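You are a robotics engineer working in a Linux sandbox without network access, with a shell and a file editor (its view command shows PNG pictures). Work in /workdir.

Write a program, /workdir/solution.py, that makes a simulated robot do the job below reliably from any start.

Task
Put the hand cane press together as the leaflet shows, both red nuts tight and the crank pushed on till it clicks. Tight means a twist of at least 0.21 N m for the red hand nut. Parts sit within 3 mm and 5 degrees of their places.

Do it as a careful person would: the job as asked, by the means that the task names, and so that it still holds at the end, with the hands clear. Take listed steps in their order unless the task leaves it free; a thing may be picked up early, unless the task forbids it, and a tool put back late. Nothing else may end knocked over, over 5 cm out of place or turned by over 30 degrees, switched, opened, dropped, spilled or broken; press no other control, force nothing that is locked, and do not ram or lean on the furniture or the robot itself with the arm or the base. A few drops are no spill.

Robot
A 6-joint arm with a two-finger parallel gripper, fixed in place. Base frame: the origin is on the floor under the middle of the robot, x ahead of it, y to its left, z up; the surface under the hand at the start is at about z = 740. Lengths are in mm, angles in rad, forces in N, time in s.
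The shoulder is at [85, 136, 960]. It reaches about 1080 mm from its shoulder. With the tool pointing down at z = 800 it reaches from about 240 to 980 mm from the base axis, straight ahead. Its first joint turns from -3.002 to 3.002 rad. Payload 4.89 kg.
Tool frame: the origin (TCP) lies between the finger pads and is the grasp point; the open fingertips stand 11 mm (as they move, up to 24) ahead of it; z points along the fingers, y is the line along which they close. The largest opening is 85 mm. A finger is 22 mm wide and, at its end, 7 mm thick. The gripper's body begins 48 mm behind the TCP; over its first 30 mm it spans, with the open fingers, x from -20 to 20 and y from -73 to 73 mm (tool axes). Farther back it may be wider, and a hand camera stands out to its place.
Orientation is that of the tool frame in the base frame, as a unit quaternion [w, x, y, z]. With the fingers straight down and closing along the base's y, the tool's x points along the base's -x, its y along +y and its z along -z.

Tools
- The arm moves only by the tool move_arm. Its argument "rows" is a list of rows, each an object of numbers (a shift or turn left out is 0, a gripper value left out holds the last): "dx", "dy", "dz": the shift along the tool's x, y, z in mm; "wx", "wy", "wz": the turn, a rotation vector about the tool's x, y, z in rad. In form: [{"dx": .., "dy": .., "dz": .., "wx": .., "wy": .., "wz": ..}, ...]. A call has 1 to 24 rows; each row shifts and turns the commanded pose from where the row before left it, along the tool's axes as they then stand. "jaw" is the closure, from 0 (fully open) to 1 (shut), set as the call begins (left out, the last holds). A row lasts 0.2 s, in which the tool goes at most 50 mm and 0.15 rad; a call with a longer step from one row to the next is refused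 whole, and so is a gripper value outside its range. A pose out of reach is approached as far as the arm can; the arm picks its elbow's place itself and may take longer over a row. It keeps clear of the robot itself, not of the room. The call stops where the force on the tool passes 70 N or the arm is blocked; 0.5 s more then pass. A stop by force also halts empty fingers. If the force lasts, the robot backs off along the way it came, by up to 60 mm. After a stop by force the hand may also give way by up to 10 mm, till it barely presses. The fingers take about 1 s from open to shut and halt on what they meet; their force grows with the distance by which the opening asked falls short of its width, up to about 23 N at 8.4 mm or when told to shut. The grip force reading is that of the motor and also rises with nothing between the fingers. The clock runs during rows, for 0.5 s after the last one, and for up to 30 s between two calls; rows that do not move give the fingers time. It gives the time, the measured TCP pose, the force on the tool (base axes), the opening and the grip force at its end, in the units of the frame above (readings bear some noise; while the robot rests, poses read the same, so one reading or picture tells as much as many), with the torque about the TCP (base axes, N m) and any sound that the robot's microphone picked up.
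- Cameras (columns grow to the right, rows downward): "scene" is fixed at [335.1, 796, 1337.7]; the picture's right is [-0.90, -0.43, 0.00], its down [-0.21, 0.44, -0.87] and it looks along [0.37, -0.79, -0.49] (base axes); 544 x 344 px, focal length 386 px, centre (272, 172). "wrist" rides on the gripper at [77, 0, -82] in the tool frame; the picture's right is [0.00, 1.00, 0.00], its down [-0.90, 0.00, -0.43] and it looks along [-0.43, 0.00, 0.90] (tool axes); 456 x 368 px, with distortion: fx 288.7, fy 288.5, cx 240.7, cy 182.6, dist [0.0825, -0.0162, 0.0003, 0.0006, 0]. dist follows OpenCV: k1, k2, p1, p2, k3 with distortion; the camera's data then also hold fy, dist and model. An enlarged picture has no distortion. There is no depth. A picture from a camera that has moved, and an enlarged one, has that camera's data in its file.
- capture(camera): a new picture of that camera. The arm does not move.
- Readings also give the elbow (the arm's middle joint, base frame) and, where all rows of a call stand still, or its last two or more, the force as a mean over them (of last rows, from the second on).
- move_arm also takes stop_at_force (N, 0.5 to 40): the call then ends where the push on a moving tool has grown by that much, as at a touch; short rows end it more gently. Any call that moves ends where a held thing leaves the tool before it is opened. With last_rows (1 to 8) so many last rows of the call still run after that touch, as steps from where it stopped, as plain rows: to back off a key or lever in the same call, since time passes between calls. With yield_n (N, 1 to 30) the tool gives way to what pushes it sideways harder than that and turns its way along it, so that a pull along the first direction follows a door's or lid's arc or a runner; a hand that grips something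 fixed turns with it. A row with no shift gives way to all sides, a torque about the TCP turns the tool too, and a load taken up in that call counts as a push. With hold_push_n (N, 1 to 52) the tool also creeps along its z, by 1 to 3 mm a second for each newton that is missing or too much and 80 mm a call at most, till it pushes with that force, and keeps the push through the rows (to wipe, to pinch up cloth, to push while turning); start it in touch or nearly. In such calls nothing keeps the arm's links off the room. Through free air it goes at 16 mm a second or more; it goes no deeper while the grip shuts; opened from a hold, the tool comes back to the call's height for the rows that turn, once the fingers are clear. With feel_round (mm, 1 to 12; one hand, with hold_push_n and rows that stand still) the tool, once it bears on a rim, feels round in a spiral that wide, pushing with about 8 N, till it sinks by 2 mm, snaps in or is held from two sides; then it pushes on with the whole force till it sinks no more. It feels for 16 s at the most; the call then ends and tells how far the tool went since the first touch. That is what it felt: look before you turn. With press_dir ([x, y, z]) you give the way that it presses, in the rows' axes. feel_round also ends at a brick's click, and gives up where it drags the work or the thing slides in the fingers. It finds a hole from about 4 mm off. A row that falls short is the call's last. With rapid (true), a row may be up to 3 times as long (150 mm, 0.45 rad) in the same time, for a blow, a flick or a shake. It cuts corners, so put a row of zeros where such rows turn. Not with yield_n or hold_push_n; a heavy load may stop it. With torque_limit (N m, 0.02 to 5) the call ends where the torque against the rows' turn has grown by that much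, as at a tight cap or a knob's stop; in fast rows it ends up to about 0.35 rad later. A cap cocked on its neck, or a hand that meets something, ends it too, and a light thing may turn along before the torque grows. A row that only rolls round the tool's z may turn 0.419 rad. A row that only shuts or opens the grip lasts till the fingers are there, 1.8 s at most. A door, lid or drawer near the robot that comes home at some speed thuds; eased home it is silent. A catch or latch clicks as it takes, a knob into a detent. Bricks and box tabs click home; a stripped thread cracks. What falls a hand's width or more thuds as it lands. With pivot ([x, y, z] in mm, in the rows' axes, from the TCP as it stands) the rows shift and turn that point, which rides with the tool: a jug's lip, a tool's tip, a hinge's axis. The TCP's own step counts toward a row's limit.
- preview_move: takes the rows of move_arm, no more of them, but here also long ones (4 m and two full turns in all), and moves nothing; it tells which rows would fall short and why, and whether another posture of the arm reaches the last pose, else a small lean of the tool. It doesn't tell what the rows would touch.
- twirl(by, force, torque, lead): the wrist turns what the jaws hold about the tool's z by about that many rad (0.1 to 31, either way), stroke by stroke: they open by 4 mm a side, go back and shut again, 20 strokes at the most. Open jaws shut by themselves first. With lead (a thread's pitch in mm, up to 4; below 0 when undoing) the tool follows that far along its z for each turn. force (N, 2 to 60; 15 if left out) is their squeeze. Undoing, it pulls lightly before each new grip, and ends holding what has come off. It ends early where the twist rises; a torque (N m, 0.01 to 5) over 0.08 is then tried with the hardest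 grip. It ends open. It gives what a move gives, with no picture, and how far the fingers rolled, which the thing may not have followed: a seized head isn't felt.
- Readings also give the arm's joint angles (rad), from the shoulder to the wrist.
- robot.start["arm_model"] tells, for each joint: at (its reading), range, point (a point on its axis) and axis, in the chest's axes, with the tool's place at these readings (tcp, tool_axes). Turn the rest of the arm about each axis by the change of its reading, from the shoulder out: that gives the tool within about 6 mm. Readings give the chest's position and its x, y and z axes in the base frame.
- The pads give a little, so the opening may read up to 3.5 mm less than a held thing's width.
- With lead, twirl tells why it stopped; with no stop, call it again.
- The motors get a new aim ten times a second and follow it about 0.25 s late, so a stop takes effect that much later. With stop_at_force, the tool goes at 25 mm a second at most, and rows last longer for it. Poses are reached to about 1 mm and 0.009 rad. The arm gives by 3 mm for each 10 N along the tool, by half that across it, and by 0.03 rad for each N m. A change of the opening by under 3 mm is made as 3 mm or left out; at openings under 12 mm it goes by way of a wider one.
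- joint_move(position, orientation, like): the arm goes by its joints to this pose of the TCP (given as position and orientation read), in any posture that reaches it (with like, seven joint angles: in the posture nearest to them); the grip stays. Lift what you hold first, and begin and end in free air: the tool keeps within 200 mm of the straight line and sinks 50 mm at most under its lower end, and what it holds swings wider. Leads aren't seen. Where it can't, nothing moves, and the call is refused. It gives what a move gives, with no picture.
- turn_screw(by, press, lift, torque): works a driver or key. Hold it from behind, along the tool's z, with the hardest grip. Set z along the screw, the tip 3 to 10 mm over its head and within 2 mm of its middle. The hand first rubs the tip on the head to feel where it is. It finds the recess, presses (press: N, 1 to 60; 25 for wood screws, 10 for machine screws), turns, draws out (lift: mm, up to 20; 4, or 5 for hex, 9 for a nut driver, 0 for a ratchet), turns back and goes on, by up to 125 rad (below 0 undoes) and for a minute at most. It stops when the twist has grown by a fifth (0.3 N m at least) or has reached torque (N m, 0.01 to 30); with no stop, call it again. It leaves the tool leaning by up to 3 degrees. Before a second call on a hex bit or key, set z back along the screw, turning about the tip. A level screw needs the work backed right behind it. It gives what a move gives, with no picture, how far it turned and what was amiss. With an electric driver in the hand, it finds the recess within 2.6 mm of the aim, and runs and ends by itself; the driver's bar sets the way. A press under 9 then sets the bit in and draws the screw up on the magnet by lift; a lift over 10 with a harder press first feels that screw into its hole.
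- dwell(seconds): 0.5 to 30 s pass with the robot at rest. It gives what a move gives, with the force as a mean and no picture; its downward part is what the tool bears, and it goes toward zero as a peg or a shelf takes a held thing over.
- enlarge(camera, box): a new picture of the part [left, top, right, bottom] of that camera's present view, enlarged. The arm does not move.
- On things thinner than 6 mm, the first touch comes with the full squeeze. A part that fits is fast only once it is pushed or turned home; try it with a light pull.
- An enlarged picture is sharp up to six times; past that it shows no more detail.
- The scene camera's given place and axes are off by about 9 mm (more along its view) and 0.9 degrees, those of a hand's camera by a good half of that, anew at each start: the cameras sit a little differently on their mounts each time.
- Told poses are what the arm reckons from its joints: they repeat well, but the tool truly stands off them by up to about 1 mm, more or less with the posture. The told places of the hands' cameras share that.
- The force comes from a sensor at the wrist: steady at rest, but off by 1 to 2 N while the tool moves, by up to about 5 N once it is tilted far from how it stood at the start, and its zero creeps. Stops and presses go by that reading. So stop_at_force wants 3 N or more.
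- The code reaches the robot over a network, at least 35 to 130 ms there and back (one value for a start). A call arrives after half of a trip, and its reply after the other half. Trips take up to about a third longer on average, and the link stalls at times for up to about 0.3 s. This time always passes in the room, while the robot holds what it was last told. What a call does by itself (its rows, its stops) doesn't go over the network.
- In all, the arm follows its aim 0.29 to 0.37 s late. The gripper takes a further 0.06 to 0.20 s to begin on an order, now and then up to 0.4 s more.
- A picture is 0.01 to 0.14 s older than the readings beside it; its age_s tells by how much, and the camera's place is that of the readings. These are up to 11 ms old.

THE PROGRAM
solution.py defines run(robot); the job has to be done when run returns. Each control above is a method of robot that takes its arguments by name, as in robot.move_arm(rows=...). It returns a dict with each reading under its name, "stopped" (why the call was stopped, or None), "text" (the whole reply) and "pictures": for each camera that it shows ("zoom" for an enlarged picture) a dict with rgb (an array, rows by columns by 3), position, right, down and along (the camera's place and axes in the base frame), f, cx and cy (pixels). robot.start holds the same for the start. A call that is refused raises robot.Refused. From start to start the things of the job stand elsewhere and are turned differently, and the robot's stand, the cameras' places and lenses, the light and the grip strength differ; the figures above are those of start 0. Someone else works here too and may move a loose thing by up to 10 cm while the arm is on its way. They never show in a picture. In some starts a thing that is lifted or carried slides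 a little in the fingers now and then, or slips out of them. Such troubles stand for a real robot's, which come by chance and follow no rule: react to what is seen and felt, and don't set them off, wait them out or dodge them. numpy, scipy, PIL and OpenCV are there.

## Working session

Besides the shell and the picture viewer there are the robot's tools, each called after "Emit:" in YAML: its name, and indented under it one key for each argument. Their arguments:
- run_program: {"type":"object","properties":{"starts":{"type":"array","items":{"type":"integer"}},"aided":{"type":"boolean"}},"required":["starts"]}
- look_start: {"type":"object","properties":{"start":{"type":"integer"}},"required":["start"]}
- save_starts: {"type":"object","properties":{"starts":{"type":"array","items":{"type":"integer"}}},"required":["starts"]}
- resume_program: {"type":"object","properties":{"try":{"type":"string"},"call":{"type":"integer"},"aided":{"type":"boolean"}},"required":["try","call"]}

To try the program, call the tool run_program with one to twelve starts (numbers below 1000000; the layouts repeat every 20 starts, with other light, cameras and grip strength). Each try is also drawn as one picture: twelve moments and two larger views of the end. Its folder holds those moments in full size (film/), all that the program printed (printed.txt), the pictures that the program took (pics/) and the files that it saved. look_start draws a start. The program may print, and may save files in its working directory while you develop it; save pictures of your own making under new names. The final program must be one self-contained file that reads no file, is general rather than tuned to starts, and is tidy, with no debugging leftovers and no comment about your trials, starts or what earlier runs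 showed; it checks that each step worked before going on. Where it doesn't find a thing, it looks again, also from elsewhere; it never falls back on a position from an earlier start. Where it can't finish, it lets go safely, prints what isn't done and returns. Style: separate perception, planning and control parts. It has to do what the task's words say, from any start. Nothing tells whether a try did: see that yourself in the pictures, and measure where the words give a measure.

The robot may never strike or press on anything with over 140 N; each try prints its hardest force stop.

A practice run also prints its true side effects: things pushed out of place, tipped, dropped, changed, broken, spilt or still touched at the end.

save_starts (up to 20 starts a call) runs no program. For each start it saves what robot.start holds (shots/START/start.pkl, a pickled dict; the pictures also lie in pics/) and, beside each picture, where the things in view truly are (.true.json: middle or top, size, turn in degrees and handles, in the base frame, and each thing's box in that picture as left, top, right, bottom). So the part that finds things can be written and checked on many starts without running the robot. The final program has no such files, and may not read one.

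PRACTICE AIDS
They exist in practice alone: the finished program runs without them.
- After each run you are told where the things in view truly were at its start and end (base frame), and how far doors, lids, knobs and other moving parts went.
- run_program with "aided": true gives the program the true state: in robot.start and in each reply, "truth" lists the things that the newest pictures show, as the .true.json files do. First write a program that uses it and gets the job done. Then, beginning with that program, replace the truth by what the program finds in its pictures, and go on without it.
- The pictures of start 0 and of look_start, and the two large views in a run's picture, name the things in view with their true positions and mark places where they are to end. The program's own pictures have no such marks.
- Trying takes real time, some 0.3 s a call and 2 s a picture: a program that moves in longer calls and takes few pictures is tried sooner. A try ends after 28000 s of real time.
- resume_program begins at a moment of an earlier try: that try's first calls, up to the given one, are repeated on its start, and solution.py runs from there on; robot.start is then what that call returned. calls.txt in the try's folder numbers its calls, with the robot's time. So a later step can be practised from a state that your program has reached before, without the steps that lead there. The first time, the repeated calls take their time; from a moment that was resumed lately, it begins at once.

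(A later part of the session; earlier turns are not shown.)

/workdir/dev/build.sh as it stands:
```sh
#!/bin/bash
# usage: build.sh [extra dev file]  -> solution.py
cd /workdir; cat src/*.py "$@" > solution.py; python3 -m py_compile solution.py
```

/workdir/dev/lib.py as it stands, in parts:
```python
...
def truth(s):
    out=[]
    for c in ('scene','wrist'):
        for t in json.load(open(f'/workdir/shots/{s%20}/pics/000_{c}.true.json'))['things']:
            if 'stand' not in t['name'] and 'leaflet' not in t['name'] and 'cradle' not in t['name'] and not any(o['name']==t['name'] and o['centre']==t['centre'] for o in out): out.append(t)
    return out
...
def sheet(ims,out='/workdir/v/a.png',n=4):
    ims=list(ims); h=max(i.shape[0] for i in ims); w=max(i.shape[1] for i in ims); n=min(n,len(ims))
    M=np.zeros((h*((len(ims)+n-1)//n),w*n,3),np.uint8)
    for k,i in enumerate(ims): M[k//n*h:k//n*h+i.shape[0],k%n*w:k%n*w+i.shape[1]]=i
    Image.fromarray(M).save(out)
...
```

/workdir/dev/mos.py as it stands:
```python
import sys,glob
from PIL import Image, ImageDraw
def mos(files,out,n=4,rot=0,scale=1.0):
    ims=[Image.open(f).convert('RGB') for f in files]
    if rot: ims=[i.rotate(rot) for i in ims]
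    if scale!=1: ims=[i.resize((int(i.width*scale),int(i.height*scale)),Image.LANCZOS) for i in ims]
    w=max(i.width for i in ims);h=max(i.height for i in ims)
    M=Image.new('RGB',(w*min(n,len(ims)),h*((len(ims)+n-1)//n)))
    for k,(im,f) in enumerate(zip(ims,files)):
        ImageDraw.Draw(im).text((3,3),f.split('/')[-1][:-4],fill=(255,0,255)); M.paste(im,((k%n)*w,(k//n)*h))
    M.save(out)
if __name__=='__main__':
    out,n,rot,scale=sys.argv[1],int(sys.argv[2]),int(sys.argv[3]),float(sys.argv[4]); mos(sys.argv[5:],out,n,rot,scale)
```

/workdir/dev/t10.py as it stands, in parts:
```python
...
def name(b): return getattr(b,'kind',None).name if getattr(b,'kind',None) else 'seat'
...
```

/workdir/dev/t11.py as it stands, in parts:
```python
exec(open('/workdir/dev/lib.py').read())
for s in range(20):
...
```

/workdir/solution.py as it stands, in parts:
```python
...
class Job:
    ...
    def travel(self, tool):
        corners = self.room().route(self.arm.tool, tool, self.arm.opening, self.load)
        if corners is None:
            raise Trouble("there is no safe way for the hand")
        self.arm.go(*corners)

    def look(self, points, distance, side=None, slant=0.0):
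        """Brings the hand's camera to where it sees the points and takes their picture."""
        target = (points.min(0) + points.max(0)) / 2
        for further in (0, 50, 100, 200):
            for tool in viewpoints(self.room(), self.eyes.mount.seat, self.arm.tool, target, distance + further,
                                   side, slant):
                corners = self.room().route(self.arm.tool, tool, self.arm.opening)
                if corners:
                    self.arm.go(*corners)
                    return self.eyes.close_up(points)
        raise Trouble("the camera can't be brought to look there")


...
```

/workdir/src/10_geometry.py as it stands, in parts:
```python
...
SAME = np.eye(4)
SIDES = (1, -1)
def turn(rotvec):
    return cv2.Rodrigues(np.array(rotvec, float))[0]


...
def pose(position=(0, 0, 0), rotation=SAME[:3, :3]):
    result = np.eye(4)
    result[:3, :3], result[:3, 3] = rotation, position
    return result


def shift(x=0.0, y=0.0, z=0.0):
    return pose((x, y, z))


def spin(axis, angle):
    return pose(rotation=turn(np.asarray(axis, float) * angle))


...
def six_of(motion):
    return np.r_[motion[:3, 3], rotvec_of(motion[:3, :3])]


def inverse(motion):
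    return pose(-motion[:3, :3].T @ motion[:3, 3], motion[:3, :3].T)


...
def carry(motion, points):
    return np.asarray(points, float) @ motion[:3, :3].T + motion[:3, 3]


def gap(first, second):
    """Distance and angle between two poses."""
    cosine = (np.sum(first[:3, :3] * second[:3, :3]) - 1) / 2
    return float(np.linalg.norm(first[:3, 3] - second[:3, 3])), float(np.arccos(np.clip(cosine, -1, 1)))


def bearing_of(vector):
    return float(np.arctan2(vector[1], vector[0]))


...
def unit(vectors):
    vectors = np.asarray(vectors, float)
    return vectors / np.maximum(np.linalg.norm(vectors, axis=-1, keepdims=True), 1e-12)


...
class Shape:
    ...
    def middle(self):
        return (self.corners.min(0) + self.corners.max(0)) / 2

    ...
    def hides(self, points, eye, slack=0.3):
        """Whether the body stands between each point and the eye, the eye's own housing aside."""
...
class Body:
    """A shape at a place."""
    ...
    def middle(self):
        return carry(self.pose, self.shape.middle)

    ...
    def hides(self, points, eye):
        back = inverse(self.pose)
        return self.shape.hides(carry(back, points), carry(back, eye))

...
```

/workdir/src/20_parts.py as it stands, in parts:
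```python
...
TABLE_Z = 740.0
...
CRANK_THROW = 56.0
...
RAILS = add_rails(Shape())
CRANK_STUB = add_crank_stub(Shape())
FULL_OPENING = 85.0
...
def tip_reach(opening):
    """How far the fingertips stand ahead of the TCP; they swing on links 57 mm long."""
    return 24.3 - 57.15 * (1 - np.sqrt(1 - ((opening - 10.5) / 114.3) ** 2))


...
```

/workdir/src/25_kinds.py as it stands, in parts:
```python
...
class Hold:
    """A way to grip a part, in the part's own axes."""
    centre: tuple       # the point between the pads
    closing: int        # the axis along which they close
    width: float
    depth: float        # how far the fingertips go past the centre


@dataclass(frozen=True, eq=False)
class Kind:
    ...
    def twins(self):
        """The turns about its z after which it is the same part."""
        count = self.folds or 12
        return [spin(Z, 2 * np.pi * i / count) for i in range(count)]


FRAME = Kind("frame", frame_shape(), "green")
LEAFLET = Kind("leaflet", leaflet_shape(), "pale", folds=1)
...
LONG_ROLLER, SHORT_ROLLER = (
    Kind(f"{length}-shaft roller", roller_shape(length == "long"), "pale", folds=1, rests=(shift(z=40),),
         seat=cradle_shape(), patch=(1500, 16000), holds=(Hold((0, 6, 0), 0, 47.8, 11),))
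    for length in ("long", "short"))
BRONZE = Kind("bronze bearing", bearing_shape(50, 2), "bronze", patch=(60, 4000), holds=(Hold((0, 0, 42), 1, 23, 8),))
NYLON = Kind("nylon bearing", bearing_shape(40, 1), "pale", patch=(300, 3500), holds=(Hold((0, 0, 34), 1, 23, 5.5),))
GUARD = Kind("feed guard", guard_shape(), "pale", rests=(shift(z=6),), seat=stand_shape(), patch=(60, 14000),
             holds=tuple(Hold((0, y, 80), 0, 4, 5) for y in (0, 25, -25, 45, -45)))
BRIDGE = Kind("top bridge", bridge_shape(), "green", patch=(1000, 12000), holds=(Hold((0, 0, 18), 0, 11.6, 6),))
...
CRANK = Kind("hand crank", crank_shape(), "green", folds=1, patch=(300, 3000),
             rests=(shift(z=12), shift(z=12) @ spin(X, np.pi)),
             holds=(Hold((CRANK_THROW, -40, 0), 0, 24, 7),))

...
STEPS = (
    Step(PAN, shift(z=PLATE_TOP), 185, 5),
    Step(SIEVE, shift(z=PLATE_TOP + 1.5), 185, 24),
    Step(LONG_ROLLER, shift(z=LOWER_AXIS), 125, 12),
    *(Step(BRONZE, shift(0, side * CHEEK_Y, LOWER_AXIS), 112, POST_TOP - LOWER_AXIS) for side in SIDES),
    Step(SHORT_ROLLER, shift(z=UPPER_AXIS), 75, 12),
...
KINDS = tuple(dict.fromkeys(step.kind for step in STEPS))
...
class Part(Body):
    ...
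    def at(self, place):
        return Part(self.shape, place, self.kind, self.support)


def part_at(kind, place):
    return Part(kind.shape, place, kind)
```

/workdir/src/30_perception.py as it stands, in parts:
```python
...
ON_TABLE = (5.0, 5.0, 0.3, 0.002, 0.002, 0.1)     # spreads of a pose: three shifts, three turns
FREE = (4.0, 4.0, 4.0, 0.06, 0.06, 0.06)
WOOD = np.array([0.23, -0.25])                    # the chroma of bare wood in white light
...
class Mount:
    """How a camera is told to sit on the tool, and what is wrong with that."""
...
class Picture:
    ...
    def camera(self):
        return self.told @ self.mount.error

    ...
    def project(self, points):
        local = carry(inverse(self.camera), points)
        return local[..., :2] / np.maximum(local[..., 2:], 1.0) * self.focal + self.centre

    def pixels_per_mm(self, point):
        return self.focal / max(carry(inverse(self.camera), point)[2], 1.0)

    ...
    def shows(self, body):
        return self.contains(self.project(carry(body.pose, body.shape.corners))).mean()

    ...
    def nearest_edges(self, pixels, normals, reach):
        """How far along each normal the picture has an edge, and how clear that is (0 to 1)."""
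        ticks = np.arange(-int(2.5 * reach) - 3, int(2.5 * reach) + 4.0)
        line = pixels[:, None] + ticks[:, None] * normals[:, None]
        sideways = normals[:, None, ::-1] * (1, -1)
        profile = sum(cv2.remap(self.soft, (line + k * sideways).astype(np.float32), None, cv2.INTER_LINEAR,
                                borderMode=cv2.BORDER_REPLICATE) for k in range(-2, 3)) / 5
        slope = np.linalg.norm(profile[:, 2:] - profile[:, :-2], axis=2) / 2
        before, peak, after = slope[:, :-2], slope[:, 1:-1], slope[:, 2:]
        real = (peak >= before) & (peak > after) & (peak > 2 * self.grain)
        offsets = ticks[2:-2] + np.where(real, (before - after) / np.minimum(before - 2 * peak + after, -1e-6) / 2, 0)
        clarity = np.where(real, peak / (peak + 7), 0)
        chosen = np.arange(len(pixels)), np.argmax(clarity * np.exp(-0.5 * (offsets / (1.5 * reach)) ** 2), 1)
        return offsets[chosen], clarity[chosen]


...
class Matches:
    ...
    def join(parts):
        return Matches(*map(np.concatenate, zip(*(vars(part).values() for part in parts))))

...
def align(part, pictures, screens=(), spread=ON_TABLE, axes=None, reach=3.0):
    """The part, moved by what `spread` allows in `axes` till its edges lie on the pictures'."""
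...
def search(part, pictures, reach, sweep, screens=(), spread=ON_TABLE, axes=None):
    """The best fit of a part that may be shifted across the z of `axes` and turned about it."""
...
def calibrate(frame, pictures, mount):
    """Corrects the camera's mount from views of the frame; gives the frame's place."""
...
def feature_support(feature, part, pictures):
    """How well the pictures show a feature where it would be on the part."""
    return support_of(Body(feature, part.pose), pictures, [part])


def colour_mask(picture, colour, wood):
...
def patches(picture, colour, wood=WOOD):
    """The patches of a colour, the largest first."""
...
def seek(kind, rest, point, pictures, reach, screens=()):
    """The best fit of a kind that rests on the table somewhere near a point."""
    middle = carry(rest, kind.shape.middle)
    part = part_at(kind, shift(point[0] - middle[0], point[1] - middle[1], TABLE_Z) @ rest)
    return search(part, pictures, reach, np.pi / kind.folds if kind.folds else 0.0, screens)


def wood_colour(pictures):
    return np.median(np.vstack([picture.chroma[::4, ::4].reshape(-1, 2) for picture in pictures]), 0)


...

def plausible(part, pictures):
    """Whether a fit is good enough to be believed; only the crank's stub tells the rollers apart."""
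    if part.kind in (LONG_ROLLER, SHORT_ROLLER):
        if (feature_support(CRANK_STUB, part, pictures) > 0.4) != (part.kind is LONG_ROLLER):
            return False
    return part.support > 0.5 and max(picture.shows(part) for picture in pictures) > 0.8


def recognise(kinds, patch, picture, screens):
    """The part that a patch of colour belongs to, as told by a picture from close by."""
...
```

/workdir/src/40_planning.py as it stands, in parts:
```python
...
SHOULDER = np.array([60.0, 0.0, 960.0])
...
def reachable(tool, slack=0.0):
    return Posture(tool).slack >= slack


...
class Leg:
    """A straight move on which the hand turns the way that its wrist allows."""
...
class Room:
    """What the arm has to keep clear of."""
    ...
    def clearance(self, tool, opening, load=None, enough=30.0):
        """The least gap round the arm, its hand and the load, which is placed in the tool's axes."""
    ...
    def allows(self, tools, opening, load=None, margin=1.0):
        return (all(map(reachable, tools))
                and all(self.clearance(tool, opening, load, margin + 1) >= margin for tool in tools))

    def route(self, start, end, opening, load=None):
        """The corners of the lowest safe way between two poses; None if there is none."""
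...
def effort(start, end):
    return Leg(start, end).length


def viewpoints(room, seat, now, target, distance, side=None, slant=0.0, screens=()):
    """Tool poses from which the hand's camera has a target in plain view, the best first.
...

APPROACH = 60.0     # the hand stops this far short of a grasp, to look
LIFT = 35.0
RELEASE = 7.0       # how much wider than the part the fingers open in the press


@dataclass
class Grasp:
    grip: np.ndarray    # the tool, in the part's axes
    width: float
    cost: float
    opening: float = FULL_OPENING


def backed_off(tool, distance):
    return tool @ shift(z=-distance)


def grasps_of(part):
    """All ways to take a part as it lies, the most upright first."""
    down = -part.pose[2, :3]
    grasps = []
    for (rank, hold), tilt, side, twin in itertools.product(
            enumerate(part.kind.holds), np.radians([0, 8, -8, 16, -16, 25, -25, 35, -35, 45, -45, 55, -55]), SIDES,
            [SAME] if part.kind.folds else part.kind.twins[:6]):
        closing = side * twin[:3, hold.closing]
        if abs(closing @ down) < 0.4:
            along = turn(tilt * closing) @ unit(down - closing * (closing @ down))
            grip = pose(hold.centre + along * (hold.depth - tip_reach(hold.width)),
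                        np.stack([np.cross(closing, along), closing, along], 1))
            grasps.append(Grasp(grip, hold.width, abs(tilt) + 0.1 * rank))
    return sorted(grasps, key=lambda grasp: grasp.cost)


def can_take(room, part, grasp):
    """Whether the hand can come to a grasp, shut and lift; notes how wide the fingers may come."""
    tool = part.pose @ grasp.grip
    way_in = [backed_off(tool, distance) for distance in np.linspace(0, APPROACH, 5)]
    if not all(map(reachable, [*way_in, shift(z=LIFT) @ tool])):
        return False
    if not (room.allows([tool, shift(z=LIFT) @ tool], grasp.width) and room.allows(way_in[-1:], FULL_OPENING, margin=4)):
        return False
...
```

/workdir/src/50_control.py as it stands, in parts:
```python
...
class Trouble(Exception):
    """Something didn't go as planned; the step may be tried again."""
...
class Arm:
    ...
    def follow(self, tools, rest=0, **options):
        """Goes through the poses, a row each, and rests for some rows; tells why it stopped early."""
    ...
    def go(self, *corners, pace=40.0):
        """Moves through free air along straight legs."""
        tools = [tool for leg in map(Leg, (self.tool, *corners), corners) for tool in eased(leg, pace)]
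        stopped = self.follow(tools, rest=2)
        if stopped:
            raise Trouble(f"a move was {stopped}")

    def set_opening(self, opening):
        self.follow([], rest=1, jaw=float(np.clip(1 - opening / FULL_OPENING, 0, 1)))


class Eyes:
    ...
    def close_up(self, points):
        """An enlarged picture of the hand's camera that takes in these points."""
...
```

```bash
cd /workdir && python3 - <<'E'
s=open('src/25_kinds.py').read()
s=s.replace('''    depth: float        # how far the fingertips go past the centre
''','''    depth: float        # how far the fingertips go past the centre
    rock: float = 0.0   # how far the shutting fingers lean the part over its lower edge
    roll: float = 0.0   # how far the closing axis is turned about the part's y, on a round part
''')
s=s.replace("holds=(Hold((0, 0, 42), 1, 23, 8),))","\n              holds=(Hold((0, 0, 42), 1, 23, 8), Hold((0, 0, 42), 0, 40, 8)))").replace(", \n",",\n")
s=s.replace("holds=(Hold((0, 0, 34), 1, 23, 5.5),))","\n             holds=(Hold((0, 0, 34), 1, 23, 5.5), Hold((0, 0, 32), 0, 40, 8)))").replace(", \n",",\n")
s=s.replace("holds=tuple(Hold((0, y, 80), 0, 4, 5) for y in (0, 25, -25, 45, -45)))",
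 "holds=tuple(Hold((0, y, 81), 0, 4, 5, rock) for y in (0, 20, -20)\n                         for rock in (0, 0.07, -0.07, 0.14, -0.14, 0.21, -0.21, 0.28, -0.28)))")
s=s.replace("holds=(Hold((CRANK_THROW, -40, 0), 0, 24, 7),))","holds=(Hold((CRANK_THROW, -40, 0), 0, 24, 7), Hold((28, -16.5, 0), 1, 7.7, 6),\n                    *(Hold((CRANK_THROW, -40, 0), 0, 24, 4, roll=0.25 * side) for side in SIDES)))")
open('src/25_kinds.py','w').write(s)

s=open('src/40_planning.py').read()
s=s[:s.index("APPROACH = 60.0")]
s+='''APPROACH = 60.0     # the hand stops this far short of a grasp, to look
LIFT = 35.0
RELEASE = 6.0       # how much wider than the part the fingers open to let go
TILTS = np.radians([0, *(side * tilt for tilt in (5, 10, 16, 23, 30, 38, 46, 55) for side in SIDES)])


@dataclass
class Grasp:
    hold: Hold
    grip: np.ndarray    # the tool in the part's axes, once it is held
    cost: float

    def tool_at(self, place):
        return place @ spin(Y, self.hold.rock) @ self.grip

    def way_out(self, place):
        return place[:3, :3] @ turn(self.hold.rock * Y) @ place[2, :3]


def backed_off(tool, distance):
    return tool @ shift(z=-distance)


def grasps_of(part):
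    """All ways to take a part as it lies, the plainest first."""
    down = -part.pose[2, :3]
    grasps = []
    for hold, tilt, side, twin in itertools.product(part.kind.holds, TILTS, SIDES,
                                                    [SAME] if part.kind.folds else part.kind.twins[:6]):
        closing = side * turn(hold.roll * Y) @ twin[:3, hold.closing]
        if abs(closing @ down) < 0.4:
            along = turn(tilt * closing) @ unit(down - closing * (closing @ down))
            depth = hold.depth - min(2.0, 8 * abs(np.sin(tilt)))
            grip = pose(hold.centre + along * (depth - tip_reach(hold.width)),
                        np.stack([np.cross(closing, along), closing, along], 1))
            awkward = 4 * abs(hold.rock) + abs(hold.roll) + 0.005 * np.hypot(*(hold.centre - part.shape.middle)[:2])
            grasps.append(Grasp(hold, grip, abs(tilt) + awkward + 0.3 * (hold.closing != part.kind.holds[0].closing)))
    return sorted(grasps, key=lambda grasp: grasp.cost)


def opening_for(room, part, grasp):
    """How wide the fingers may come to a grasp; None if the hand can't come, shut and lift there."""
    tool, width = grasp.tool_at(part.pose), grasp.hold.width
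    way_in = [backed_off(tool, distance) for distance in np.linspace(0, APPROACH, 5)]
    way_out = [tool, pose(LIFT * grasp.way_out(part.pose)) @ tool]
    if all(map(reachable, way_in)) and room.allows(way_out, width):
        for spare in (22, 14, 8):
            opening = min(FULL_OPENING, width + spare + 2 * abs(grasp.hold.rock) * grasp.hold.centre[2])
            if room.allows(way_in, opening, margin=spare / 5) and Room([part], 0).allows(way_in, opening):
                return opening
    return None


def can_fit(room, step, goal, way, grasp):
    """Whether the hand can bring a part to its place along `way`, let go and leave."""
    tools = [pose(way * distance) @ goal @ grasp.grip
             for distance in np.linspace(0, step.clear, 2 + int(step.clear / 20))]
    return all(reachable(tool, 4) for tool in tools) and room.allows(tools, grasp.hold.width + RELEASE, margin=0.5)


def way_of(step, press):
    """The direction in which a part would come off the press."""
    return -press[:3, 1] if step.kind is CRANK else press[:3, 2]


def goals_of(step, press):
    """The poses in which the hand may bring a part home; the crank goes on with its arm level."""
    if step.kind is CRANK:
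        return [press @ step.goal @ spin(Y, side * np.pi / 2) for side in (-1, 1)]
    return [press @ step.goal @ twin for twin in step.kind.twins]


def plan_fitting(room, part, step, press):
    """The grasp and the goal by which a part goes from where it lies into the press, or None."""
    way = way_of(step, press)
    for grasp in grasps_of(part):
        start = grasp.tool_at(part.pose)
        if reachable(start) and opening_for(room, part, grasp):
            for goal in sorted(goals_of(step, press), key=lambda goal: effort(start, goal @ grasp.grip)):
                if can_fit(room, step, goal, way, grasp):
                    return grasp, goal
    return None


def plan_detour(room, part, step, press, spots):
    """A grasp and a free place on the table from where the part can be fitted, or None."""
    takes = list(itertools.islice((grasp for grasp in grasps_of(part) if opening_for(room, part, grasp)), 12))
    heading = bearing_of(part.pose[:3, 0])
    for spot in sorted(spots, key=lambda spot: np.linalg.norm(spot - part.middle)) if takes else ():
        for yaw, rest in itertools.product(heading + np.radians([0, 45, -45, 90, -90, 135, -135, 180]), part.kind.rests):
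            place = pose(spot) @ spin(Z, yaw) @ shift(*-carry(rest, part.shape.middle)[:2]) @ rest
            staged = part.at(place)
            if all(staged.clearance(body) > 15 for body in room.bodies):
                grasp = next((grasp for grasp in takes if opening_for(room, staged, grasp)), None)
                onward = grasp and plan_fitting(room, staged, step, press)
                if onward and onward[0].cost < 0.45 and reachable(onward[0].tool_at(place), 25):
                    return grasp, place
    return None


def free_spots(parts):
    """Places on the table among the parts that were laid out, well within reach."""
    middles = np.float32([part.middle[:2] for part in parts])
    hull = cv2.convexHull(middles)
    grid = itertools.product(*(np.arange(low, high, 25.0) for low, high in zip(middles.min(0), middles.max(0))))
    return [np.array([x, y, TABLE_Z]) for x, y in grid
            if cv2.pointPolygonTest(hull, (float(x), float(y)), True) > 10 and 400 < np.hypot(*((x, y) - SHOULDER[:2])) < 870]
'''
open('src/40_planning.py','w').write(s)

s=open('src/50_control.py').read()
s=s.replace('''    def set_opening(self, opening):
        self.follow([], rest=1, jaw=float(np.clip(1 - opening / FULL_OPENING, 0, 1)))
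''','''    def settle(self, target, way):
        """Comes exactly to a pose, last moving against `way`; the joints ignore very small steps."""
        for _ in range(4):
            distance, angle = gap(self.tool, target)
            if distance < 0.3 and angle < 0.004:
                return
            self.follow([pose(way * back) @ target for back in (6, 6, 3, 0)], rest=2)

    def feel(self, target, force, gentle=(0.0, 0.0)):
        """Moves straight to a pose, slowly over its first and last mm; True if a touch stopped it."""
        leg = Leg(self.tool, target)
        length = max(leg.length, 1.0)
        marks = [*np.arange(1.5, gentle[0], 1.5), *np.arange(gentle[0] + 20, length - gentle[1], 20),
                 *(length - np.arange(0, gentle[1] + 0.1, 1.5))]
        shares = sorted(mark / length for mark in marks if 0 < mark <= length)
        return bool(self.follow([leg.at(share) for share in shares], stop_at_force=force))

    def set_opening(self, opening):
        self.follow([], rest=1, jaw=float(np.clip(1 - opening / FULL_OPENING, 0, 1)))
''')
open('src/50_control.py','w').write(s)
E
cat > src/60_task.py <<'E'


# ======================================================================================
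# THE JOB.
# ======================================================================================

TALLEST = 290.0     # nothing on the table is taken to be higher, till it has been looked over
WORK_AREA = (350.0, 560.0)      # how far from the press parts are looked for, in its x and y
IN_GRIP = (3.0, 0.5, 2.0, 0.02, 0.06, 0.02)     # the spread of a held part, in the tool's axes
PRESS_SPREAD = (0.7, 0.7, 0.7, 0.001, 0.001, 0.003)


def log(*words):
    pass


def square(centre, half):
    return np.array([(centre[0] + a * half, centre[1] + b * half, centre[2]) for a in SIDES for b in SIDES])


def surroundings(body, margin):
    corners = carry(body.pose, body.shape.corners)
    return np.vstack([corners + margin * way for way in (X, -X, Y, -Y)])


class Bench:
    """What is known about the table."""

    def __init__(self):
        self.frame = None
        self.fixtures = []      # the leaflet, the cradle and the stand
        self.loose = []
        self.fitted = []
        self.spots = []
        self.wood = WOOD
        self.floor = TABLE_Z + TALLEST

    def bodies(self, but=None):
        return [body for body in (self.frame, *self.fixtures, *self.fitted, *self.loose) if body and body is not but]

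    def screens(self, but=None):
        return [body for body in self.bodies(but) if isinstance(body, Part)]

    def room(self, but=None):
        return Room(self.bodies(but), self.floor)

    def add(self, part):
        self.loose.append(part)
        if part.kind.seat and abs(part.pose[2, 3] - TABLE_Z - part.kind.rests[0][2, 3]) < 3:
            self.fixtures.append(Body(part.kind.seat, part.pose))

    def missing(self):
        have = [part.kind for part in self.loose + self.fitted]
        return [kind for kind in KINDS if have.count(kind) < sum(step.kind is kind for step in STEPS)]

    def accounts_for(self, patch):
        """Whether a patch of colour is on something known, or too far off to matter."""
        point, eye = patch.place(0), patch.picture.camera[:3, 3]
        if (np.abs(carry(inverse(self.frame.pose), point)[:2]) > WORK_AREA).any():
            return True
        rays = np.vstack([point, square(point, 7)])
        return any(body.hides(rays, eye).any() for body in (*self.screens(), *patch.picture.screens))


class Job:
    def __init__(self, robot):
        self.arm = Arm(robot)
        self.eyes = Eyes(robot, self.arm)
        self.bench = Bench()
        self.load = None        # the part in the hand, placed in the tool's axes

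    # ---- getting about and looking

    def travel(self, tool):
        corners = self.bench.room().route(self.arm.tool, tool, self.arm.opening, self.load)
        if corners is None:
            raise Trouble("there is no safe way for the hand")
        self.arm.go(*corners)

    def look(self, points, distance, side=None, slant=0.0):
        """Brings the hand's camera to where it sees the points and takes their picture."""
        target, room = (points.min(0) + points.max(0)) / 2, self.bench.room()
        for further in (0, 50, 100, 200):
            for tool in viewpoints(room, self.eyes.mount.seat, self.arm.tool, target, distance + further,
                                   side, slant, self.bench.screens()):
                corners = room.route(self.arm.tool, tool, self.arm.opening)
                if corners:
                    self.arm.go(*corners)
                    return self.eyes.close_up(points)
        raise Trouble("the camera can't be brought to look there")

    # ---- finding things

    def find_frame(self):
        scene = self.eyes.scene()
        places = [patch.place(50) for patch in patches(scene, "green") if patch.area > 5000]
        for place in (place for place in places if np.linalg.norm(place - SHOULDER) < 1100):
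            picture = self.look(square(place, 140), 400)
            for patch in patches(picture, "green")[:2]:
                frame = seek(FRAME, SAME, patch.place(50), [picture], 50)
                if frame.support > 0.45:
                    return frame, picture
        raise Trouble("the press's frame is nowhere to be seen")

    def look_round(self, frame, distance, views):
        back = bearing_of(SHOULDER - frame.middle)
        return [self.look(surroundings(frame, 15), distance, back + side, slant) for side, slant in views]

    def scan(self):
        """Pictures of the whole work area."""
        cells = [(-140, y) for y in (-405, -135, 135, 405)] + [(140, y) for y in (405, 135, -135, -405)]
        return [self.look(square(carry(self.bench.frame.pose, (x, y, 20)), 150), 480) for x, y in cells]

    def find_leaflet(self, pictures):
        screens = [self.bench.frame]
        sheets = sorted((patch for picture in pictures for patch in patches(picture, "pale", self.bench.wood)
                         if patch.area > 17000 and not self.bench.accounts_for(patch)), key=lambda patch: -patch.area)
        for patch in sheets[:3]:
            wide = self.look(square(patch.place(60), 300), 600)
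            views = [wide, *dict.fromkeys(sheet.picture for sheet in sheets[:3])]
            leaflet = seek(LEAFLET, SAME, patch.place(60), views, 230, screens)
            log("leaflet", leaflet.middle, leaflet.support)
            if leaflet.support > 0.5:
                return leaflet
        return None

    def find_parts(self, pictures):
        """Takes a closer look at each patch of colour that may be a part still missing."""
        bench = self.bench
        leads = [patch for picture in pictures for colour in dict.fromkeys(kind.colour for kind in KINDS)
                 for patch in patches(picture, colour, bench.wood) if patch.on_wood > 0.3]
        tried = []
        for patch in sorted(leads, key=lambda patch: -patch.area):
            kinds = [kind for kind in bench.missing()
                     if kind.colour == patch.colour and kind.patch[0] < patch.area < kind.patch[1]]
            place = patch.place(30)
            if kinds and not bench.accounts_for(patch) and all(np.linalg.norm(place - old) > 15 for old in tried):
                tried.append(place)
                size = max(kind.shape.radius for kind in kinds)
                part = recognise(kinds, patch, self.look(square(place, 35 + size), 330), bench.screens())
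                log("lead", patch.colour, round(patch.area), place, part and (part.kind.name, part.support))
                if part:
                    bench.add(part)

    def survey(self):
        bench = self.bench
        frame, first = self.find_frame()
        views = [first, *self.look_round(frame, 380, ((1.7, 0.3), (0.5, 0.45), (-0.5, 0.45), (-1.7, 0.3)))]
        frame = calibrate(frame, views, self.eyes.mount)
        bench.frame = max((frame.at(frame.pose @ twin) for twin in FRAME.twins),
                          key=lambda frame: feature_support(RAILS, frame, views))
        pictures = self.scan()
        bench.wood = wood_colour(pictures)
        leaflet = self.find_leaflet(pictures)
        bench.fixtures += [leaflet] if leaflet else []
        bench.floor = TABLE_Z + 110
        views += self.look_round(frame, 240, ((-2.1, 0.0), (-1.0, 0.1), (0.0, 0.0), (1.0, 0.1), (2.1, 0.0)))
        bench.frame = calibrate(bench.frame, views, self.eyes.mount)
        log("frame", bench.frame.pose[:3, 3], bench.frame.support, six_of(self.eyes.mount.error) * (1, 1, 1, 1e3, 1e3, 1e3))
        self.find_parts(pictures)
        bench.spots = free_spots([bench.frame, *bench.loose])
        bench.floor = TABLE_Z

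    # ---- taking a part

    def pick(self, part, grasp):
        arm, bench = self.arm, self.bench
        room = bench.room(but=part)
        opening = opening_for(room, part, grasp)
        above = backed_off(grasp.tool_at(part.pose), APPROACH)
        arm.set_opening(FULL_OPENING if bench.room().allows([above], FULL_OPENING, margin=5) else opening)
        self.travel(above)
        picture = self.eyes.close_up(surroundings(part, 15))
        seen = search(part, [picture], 6, 0.06, bench.screens(but=part))
        log("seen", seen.support, six_of(inverse(part.pose) @ seen.pose))
        if seen.support < 0.4:
            raise Trouble(f"the {part.kind.name} isn't where it was")
        part.pose = seen.pose
        tool = grasp.tool_at(part.pose)
        arm.set_opening(opening)
        arm.go(backed_off(tool, APPROACH - 12))
        if arm.feel(tool, 8, (0, 5)):
            log("touch on the way down", six_of(inverse(tool) @ arm.tool))
        arm.set_opening(0)
        bench.loose.remove(part)
        self.load = part.at(inverse(arm.tool) @ part.pose @ spin(Y, grasp.hold.rock))
        log("gripped", arm.opening, six_of(inverse(tool) @ arm.tool), arm.force)
        arm.go(pose(LIFT * grasp.way_out(part.pose)) @ arm.tool, pace=10)
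        log("lifted", arm.force, arm.reply["moment"])
        self.check_load(self.eyes.close_up(surroundings(self.held(), 15)))

    def held(self):
        return self.load.at(self.arm.tool @ self.load.pose)

    def check_load(self, picture):
        """Measures how the part sits in the fingers."""
        expected = self.load.at(picture.tool @ self.load.pose)
        pads = picture.tool @ shift(z=tip_reach(self.arm.opening) - 6) @ spin(X, np.pi / 2)
        spread = np.array(IN_GRIP)[[0, 2, 1, 3, 5, 4]]
        seen = search(expected, [picture], 6, 0.12, self.bench.screens(), spread, pads)
        log("load", seen.support, six_of(inverse(picture.tool) @ seen.pose @ inverse(expected.pose) @ picture.tool))
        if seen.support < 0.35:
            raise Trouble(f"the {self.load.kind.name} isn't in the hand as it should be")
        self.load = seen.at(inverse(picture.tool) @ seen.pose)

    def let_go(self, width):
        part = self.held()
        self.arm.set_opening(width + RELEASE)
        self.load = None
        return part

    # ---- putting it in

    def sight_in(self, goal):
        """Measures the load and the press in one picture; gives the goal as the arm sees it here."""
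        bench = self.bench
        picture = self.eyes.close_up(np.vstack([surroundings(self.held(), 25), surroundings(self.held(), 25) - 30 * Z]))
        self.check_load(picture)
        screens = [*bench.screens(but=bench.frame), self.held()]
        frame = align(bench.frame, [picture], screens, PRESS_SPREAD, pose(self.held().middle), 1.5)
        log("press", frame.support, six_of(inverse(bench.frame.pose) @ frame.pose))
        return frame.pose @ inverse(bench.frame.pose) @ goal

    def insert(self, step, goal):
        arm, way = self.arm, way_of(step, self.bench.frame.pose)

        def tool_for(place, distance):
            return pose(way * distance) @ place @ inverse(self.load.pose)

        self.travel(tool_for(goal, step.clear))
        place = self.sight_in(goal)
        if step.clear - step.entry > 30:
            arm.settle(tool_for(place, step.clear), way)
            if arm.feel(tool_for(place, step.entry + 6), 8):
                raise Trouble(f"the {step.kind.name} met something on its way in")
            place = self.sight_in(goal)
        arm.go(tool_for(place, step.entry + 4), pace=10)
        arm.settle(tool_for(place, step.entry + 4), way)
        log("settled", six_of(inverse(place) @ self.held().pose), arm.force)
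        touched = arm.feel(tool_for(place, -4), 8, (10, 9))
        log("in", touched, six_of(inverse(place) @ self.held().pose), arm.force)

    def fit(self, step):
        arm, bench = self.arm, self.bench
        part = next(part for part in bench.loose if part.kind is step.kind)
        plan = plan_fitting(bench.room(but=part), part, step, bench.frame.pose)
        if plan is None:
            raise Trouble(f"the hand can't take the {part.kind.name}")
        grasp, goal = plan
        log("==", step.kind.name, round(grasp.cost, 2))
        self.pick(part, grasp)
        self.insert(step, goal)
        part = self.let_go(grasp.hold.width)
        arm.go(shift(z=max(60, step.clear - 20)) @ arm.tool, pace=15)
        arm.set_opening(FULL_OPENING)
        seen = align(part.at(goal), [self.eyes.close_up(surroundings(part, 15))], bench.screens(), FREE)
        log("placed", seen.support, six_of(inverse(goal) @ seen.pose))
        bench.fitted.append(part.at(goal))
E
cat > dev/x_common.py <<'E'


import pickle, time, os
def _fmt(w):
    if isinstance(w,(tuple,list)): return '('+' '.join(map(_fmt,w))+')'
    if isinstance(w,np.ndarray):
        if w.shape==(6,) and np.abs(w[3:]).max()<0.7 : return '['+' '.join(f'{v:.1f}' for v in w[:3])+' | '+' '.join(f'{np.degrees(v):.1f}' for v in w[3:])+']'
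        return '['+' '.join(f'{v:.1f}' for v in w.ravel())+']'
    if isinstance(w,(float,np.floating)): return f'{w:.2f}'
    return str(w)
_calls=[0]; _LOG=[]
def log(*words):
    _LOG.append(f'{_calls[0]} '+' '.join(map(_fmt,words)))
    with open('log.txt','a') as f: f.write(_LOG[-1]+'\n')
class Counting:
    def __init__(s,r): s.r=r; s.start=r.start; s.Refused=r.Refused
    def __getattr__(s,k):
        f=getattr(s.r,k)
        def g(**kw):
            _calls[0]+=1; o=f(**kw)
            if o.get('stopped') and 'as much as was asked' not in o['stopped']: log('STOP',o['stopped'][:150])
            for l in o.get('text','').split('\n'):
                if 'sound' in l.lower() or 'heard' in l.lower(): log('SOUND',l)
            return o
        return g
_ALL={k.name:k for k in (*KINDS,FRAME,LEAFLET)}
def _pk(b): return (b.kind.name,True,b.pose) if isinstance(b,Part) else ([k.name for k in KINDS if k.seat is b.shape][0],False,b.pose)
def _up(t): return part_at(_ALL[t[0]],t[2]) if t[1] else Body(_ALL[t[0]].seat,t[2])
def save(job,tag):
    b=job.bench
    pickle.dump(dict(call=_calls[0],frame=b.frame.pose,fixtures=[*map(_pk,b.fixtures)],loose=[*map(_pk,b.loose)],fitted=[*map(_pk,b.fitted)],spots=b.spots,wood=b.wood,
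        mount=(job.eyes.mount.seat,job.eyes.mount.error),lens=job.eyes.lens,load=job.load and _pk(job.load),truth=job.arm.robot.start.get('truth')),open(f'state_{tag}.pkl','wb'))
    log('SAVED',tag)
def restore(robot,path):
    d=pickle.load(open(path,'rb')); job=Job.__new__(Job); job.arm=Arm(robot); e=job.eyes=Eyes.__new__(Eyes)
    e.robot,e.arm,e.lens,e.mount=robot,job.arm,d['lens'],Mount(*d['mount']); b=job.bench=Bench(); b.frame=part_at(FRAME,d['frame'])
    b.fixtures,b.loose,b.fitted=([*map(_up,d[k])] for k in ('fixtures','loose','fitted')); b.spots,b.wood,b.floor=d['spots'],d['wood'],TABLE_Z
    job.load=d['load'] and _up(d['load']); _calls[0]=d['call']; return job
E
cat > dev/x_a.py <<'E'
def run(robot):
    job=Job(Counting(robot)); job.survey(); save(job,0)
    for i,step in enumerate(STEPS[:10]):
        job.fit(step); save(job,i+1)
E
dev/build.sh dev/x_common.py dev/x_a.py
```

```text
(no output)
```

Emit:
run_program:
  starts: [7]
  aided: true

```text
start 7: the program crashed; ended at 163 s after 81 calls; force stops 0; side effects: none; picture: runs/010_start7/film.png
truly, at the start (base frame, mm): juice pan middle [721.0, 181.0, 753.0], turned -92.0 degrees; juice sieve middle [869.0, 277.0, 758.0], turned -174.0 degrees; long-shaft roller middle [491.0, 216.0, 780.0], turned -155.0 degrees; short-shaft roller middle [562.0, 262.0, 780.0], turned -155.0 degrees; bronze bearing middle [609.0, 105.0, 765.0], turned -126.0 degrees; nylon bearing middle [610.0, -150.0, 760.0], turned 146.0 degrees; bronze bearing middle [532.0, -151.0, 765.0], turned 5.0 degrees; nylon bearing middle [464.0, -142.0, 760.0], turned 27.0 degrees; top bridge middle [583.0, -301.0, 752.0], turned 135.0 degrees; feed guard middle [742.0, -344.0, 789.0], turned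 -69.0 degrees; red hand nut middle [478.0, 27.0, 750.0], turned -94.0 degrees; red hand nut middle [491.0, -70.0, 750.0], turned 174.0 degrees; hand crank middle [732.0, -212.0, 752.0], turned -136.0 degrees; roller cradle middle [527.0, 238.0, 760.0], turned -65.0 degrees
truly, at the end (base frame, mm): juice pan middle [721.0, 181.0, 753.0], turned -92.0 degrees; juice sieve middle [869.0, 277.0, 758.0], turned -174.0 degrees; long-shaft roller middle [491.0, 216.0, 780.0], turned -155.0 degrees; short-shaft roller middle [562.0, 262.0, 780.0], turned -155.0 degrees; bronze bearing middle [609.0, 105.0, 765.0], turned -126.0 degrees; nylon bearing middle [610.0, -150.0, 760.0], turned 146.0 degrees; bronze bearing middle [532.0, -151.0, 765.0], turned 5.0 degrees; nylon bearing middle [464.0, -142.0, 760.0], turned 27.0 degrees; top bridge middle [583.0, -301.0, 752.0], turned 135.0 degrees; feed guard middle [742.0, -344.0, 789.0], turned -69.0 degrees; red hand nut middle [478.0, 27.0, 750.0], turned -94.0 degrees; red hand nut middle [491.0, -70.0, 750.0], turned 174.0 degrees; hand crank middle [732.0, -212.0, 752.0], turned -136.0 degrees; roller cradle middle [527.0, 238.0, 760.0], turned -65.0 degrees
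Traceback (most recent call last):
  File "solution.py", line 1484, in run
    job.fit(step); save(job,i+1)
    ~~~~~~~^^^^^^
  File "solution.py", line 1435, in fit
    self.pick(part, grasp)
    ~~~~~~~~~^^^^^^^^^^^^^
  File "solution.py", line 1361, in pick
    raise Trouble(f"the {part.kind.name} isn't where it was")
<run_path>.Trouble: the juice pan isn't where it was
```

```bash
cd /workdir; cat $(ls -d runs/* | tail -1)/log.txt
```

```text
29 leaflet [914.1 -89.6 872.1] 0.75
39 frame [639.1 -5.1 739.7] 0.86 [-5.9 3.2 -6.2 -0.6 6.6 7.9]
41 lead pale 22374 [331.8 -60.6 770.0] (juice pan 0.53)
43 lead pale 18998 [345.2 114.9 770.0] None
45 lead pale 15445 [335.4 317.6 770.0] None
47 lead pale 14275 [720.3 183.6 770.0] None
49 lead pale 10223 [862.5 282.4 770.0] (juice sieve 0.92)
51 lead pale 6441 [481.9 229.8 770.0] (long-shaft roller 0.74)
53 lead pale 6146 [558.9 266.1 770.0] (short-shaft roller 0.73)
55 lead pale 5509 [739.1 203.3 770.0] None
57 lead green 4873 [565.2 -272.7 770.0] (top bridge 0.79)
59 lead pale 3406 [370.1 -256.0 770.0] None
62 lead pale 2096 [535.0 520.8 770.0] None
64 lead bronze 1596 [610.1 105.6 770.0] (bronze bearing 0.91)
66 lead green 1256 [720.8 -184.8 770.0] (hand crank 0.85)
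68 lead pale 1138 [609.2 -150.4 770.0] (nylon bearing 0.95)
70 lead pale 1034 [460.8 -143.2 770.0] (nylon bearing 0.92)
72 lead red 952 [480.3 23.2 770.0] (red hand nut 0.74)
74 lead pale 950 [742.0 -347.3 770.0] (feed guard 0.81)
76 lead red 890 [493.2 -62.0 770.0] (red hand nut 0.92)
78 lead bronze 137 [530.6 -158.8 770.0] (bronze bearing 0.95)
78 SAVED 0
78 == juice pan 0.30
81 seen 0.30 [6.5 1.9 0.0 | 0.0 0.0 -0.9]
```

```bash
cd /workdir && python3 dev/mos.py v/a.png 5 180 0.6 $(ls runs/010_start7/pics/*zoom.png | sed -n '6,8p;14p;20,23p;29p;37p')
```

```text
(no output)
```

View /workdir/v/a.png

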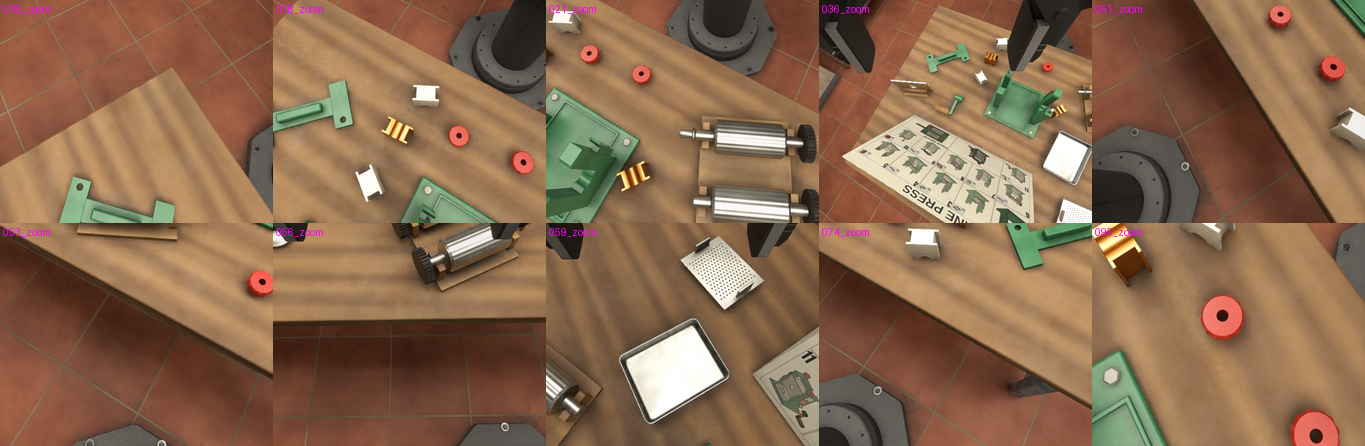

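```bash
cd /workdir && python3 - <<'E'
s=open('src/30_perception.py').read()
old=s[s.index("        profile = sum(cv2.remap"):s.index("        before, peak, after")]
new='''        strips = [cv2.remap(self.soft, (line + k * sideways).astype(np.float32), None, cv2.INTER_LINEAR,
                            borderMode=cv2.BORDER_REPLICATE) for k in range(-2, 3)]
        profile = sum(strips) / 5
        slope = np.linalg.norm(profile[:, 2:] - profile[:, :-2], axis=2) / 2
        askew = np.linalg.norm(strips[4] + strips[3] - strips[1] - strips[0], axis=2)[:, 2:-2] / 6
'''
s=s.replace(old,new).replace("(peak > 2 * self.grain)","(peak > 1.5 * self.grain) & (askew < 0.4 * peak)")
open('src/30_perception.py','w').write(s)
E
cat > dev/t7.py <<'E'
import os; os.environ['OPENBLAS_NUM_THREADS']='1'
exec(open('/workdir/dev/lib.py').read()); cv2.setNumThreads(1)
for s in map(int,sys.argv[1:]):
    fr,m,pics,d=survey(s); lf=leaflet(s); wood=wood_colour(pics[6:14]); t0=time.time(); T=truth(s); good={}; bad={}
    for p in pics[6:14]:
        for c in ('green','red','bronze','pale'):
            for q in patches(p,c,wood):
                g=q.place(0); w=carry(inverse(fr.pose),g)
                if q.on_wood<0.3 or abs(w[0])>350 or abs(w[1])>600 or any(b.hides(g[None],p.camera[:3,3])[0] for b in (fr,lf,*p.screens)): continue
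                for k in KINDS:
                    if k.colour!=c or not k.patch[0]<q.area<k.patch[1] or (k is GUARD and q.area<300): continue
                    for rest in k.rests:
                        f=seek(k,rest,q.place(0.8*carry(rest,k.shape.corners)[:,2].max()),[p],12+0.6*k.shape.radius,[fr,lf])
                        if p.shows(f)<0.8: continue
                        if k in (LONG_ROLLER,SHORT_ROLLER) and (feature_support(CRANK_STUB,f,[p])>0.4)!=(k is LONG_ROLLER): continue
                        t=min(T,key=lambda t:np.linalg.norm(f.middle[:2]-t['centre'][:2])); dd=np.linalg.norm(f.middle[:2]-t['centre'][:2])
                        n=k.name.replace('juice ','').replace('feed ','').replace('top ','').replace('red ','').replace('hand ','')[:4]
                        if t['name']==k.name and dd<6: good.setdefault(n,[]).append(int(100*f.support))
                        else: bad.setdefault(n,[]).append((int(100*f.support),t['name'].replace('juice ','')[:5] if dd<60 else '-'))
    print(s,round(time.time()-t0),'; '.join(f"{n} {sorted(good.get(n,[]))[::-1][:2]} {max(bad[n]) if n in bad else ''}" for n in sorted({*good,*bad})).replace("'",""))
E
python3 dev/t7.py 0 2 8 > /tmp/a & python3 dev/t7.py 11 14 15 18 >/tmp/b; wait; cat /tmp/a /tmp/b
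```

```text
0 10 brid [83, 80] (22, -); bron [70, 70] ; cran [69] (28, hand ); guar [] (57, -); long [64] ; nut [97, 95] ; nylo [76, 75] (37, -); pan [94] (55, long-); shor [66] (28, sieve); siev [80] (62, pan)
2 11 brid [75] (20, hand ); bron [72, 72] ; cran [66] (32, hand ); guar [71] (51, short); long [65] ; nut [93, 92] ; nylo [82, 69] (48, -); pan [76] (51, short); shor [66] (32, pan); siev [88] (60, pan)
8 10 brid [74] (21, -); bron [70, 70] ; cran [61] (24, hand ); guar [] (75, -); nut [96, 95] ; nylo [70, 69] (55, -); pan [93] (54, short); shor [68] (30, sieve); siev [88] (63, long-)
11 14 brid [82] (16, hand ); bron [72, 63] (30, -); cran [48] (26, hand ); guar [71] (50, nylon); nut [84, 84] ; nylo [76, 63] (38, -); pan [92] (30, sieve); shor [] (53, long-); siev [80] (59, pan)
14 11 brid [75, 74] (18, hand ); bron [71, 69] ; cran [66] (26, hand ); guar [72] (67, long-); long [51] ; nut [96, 92] ; nylo [77, 64] (53, feed ); pan [] (59, short); shor [65] (52, long-); siev [81] (50, short)
15 12 brid [84] (19, -); bron [67, 66] ; cran [57] (31, hand ); guar [] (56, long-); nut [97, 94] ; nylo [81, 69] (56, feed ); pan [90] (56, long-); shor [71] (71, long-); siev [77] (46, short)
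18 10 brid [83, 75] (43, -); bron [56, 55] (31, -); cran [57, 51] (34, hand ); guar [79, 38] (55, -); nut [93, 93] ; nylo [72, 63] (50, feed ); pan [94] (46, sieve); shor [55] (63, long-); siev [79] (56, short)
```

```bash
cd /workdir && python3 - <<'E'
s=open('src/30_perception.py').read()
s=s[:s.index("def plausible")]
s+='''def wood_round(part, picture, wood):
    """The share of bare wood just outside the part's outline."""
    inside = np.zeros(picture.rgb.shape[:2], np.uint8)
    for _, _, corners in part.shape.solids:
        pixels = picture.project(carry(part.pose, corners)).round().astype(np.int32)
        cv2.fillConvexPoly(inside, cv2.convexHull(pixels), 1)
    away = cv2.distanceTransform(1 - inside, cv2.DIST_L2, 3) / picture.pixels_per_mm(part.middle)
    ring = (away > 3) & (away < 9)
    return colour_mask(picture, "wood", wood)[ring].sum() / (ring.sum() + 1)


def likeness(part, picture, wood):
    """How far a fit on the table is to be believed; only the crank's stub tells the rollers apart."""
    if part.kind in (LONG_ROLLER, SHORT_ROLLER):
        if (feature_support(CRANK_STUB, part, [picture]) > 0.3) != (part.kind is LONG_ROLLER):
            return 0.0
    return part.support * wood_round(part, picture, wood) * picture.shows(part)


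def kinds_for(patch):
    return [kind for kind in KINDS if kind.colour == patch.colour and kind.patch[0] < patch.area < kind.patch[1]]


def recognise(patch, picture, wood, screens):
    """The part that a patch of colour belongs to, as told by a picture from close by; or None."""
    fits = []
    for kind in kinds_for(patch):
        for rest in kind.rests:
            point = patch.place(0.8 * carry(rest, kind.shape.corners)[:, 2].max())
            fit = seek(kind, rest, point, [picture], 12 + 0.6 * kind.shape.radius, screens)
            fit = align(fit, [picture, patch.picture], screens, (5.0, 5.0, 1.0, *ON_TABLE[3:]), reach=2.0)
            fit.support = likeness(fit, picture, wood)
            fits.append(fit)
    log("fits", [(fit.kind.name.split()[-1][:4], fit.support) for fit in fits])
    return max((fit for fit in fits if fit.support > 0.33), key=lambda fit: fit.support, default=None)
'''
open('src/30_perception.py','w').write(s)
s=open('src/60_task.py').read()
old=s[s.index("    def find_parts"):s.index("    def survey")]
new='''    def find_parts(self, pictures):
        """Takes a closer look at each patch of colour that may be a part not yet known."""
        bench = self.bench
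        leads = [patch for picture in pictures for colour in dict.fromkeys(kind.colour for kind in KINDS)
                 for patch in patches(picture, colour, bench.wood) if patch.on_wood > 0.55 and kinds_for(patch)]
        tried = []
        for patch in sorted(leads, key=lambda patch: -patch.area):
            place = patch.place(30)
            if not bench.accounts_for(patch) and all(np.linalg.norm(place - old) > 15 for old in tried):
                tried.append(place)
                size = max(kind.shape.radius for kind in kinds_for(patch))
                part = recognise(patch, self.look(square(place, 30 + size), 350), bench.wood, bench.screens())
                log("lead", patch.colour, round(patch.area), place, part and part.kind.name)
                if part:
                    bench.add(part)

'''
s=s.replace(old,new)
old=s[s.index("    def add(self"):s.index("    def accounts_for")]
new='''    def add(self, part):
        """Notes a loose part; of too many of a kind, the least likely is dropped."""
        self.loose.append(part)
        if part.kind.seat and abs(part.pose[2, 3] - TABLE_Z - part.kind.rests[0][2, 3]) < 3:
            self.fixtures.append(Body(part.kind.seat, part.pose))
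        if self.lacking(part.kind) < 0:
            self.loose.remove(min(self.loose_of(part.kind), key=lambda other: other.support))

    def loose_of(self, kind):
        return [part for part in self.loose if part.kind is kind]

    def lacking(self, kind):
        return sum(step.kind is kind for step in STEPS) - sum(part.kind is kind for part in self.loose + self.fitted)

'''
s=s.replace(old,new)
open('src/60_task.py','w').write(s)
E
dev/build.sh dev/x_common.py dev/x_a.py
```

```text
(no output)
```

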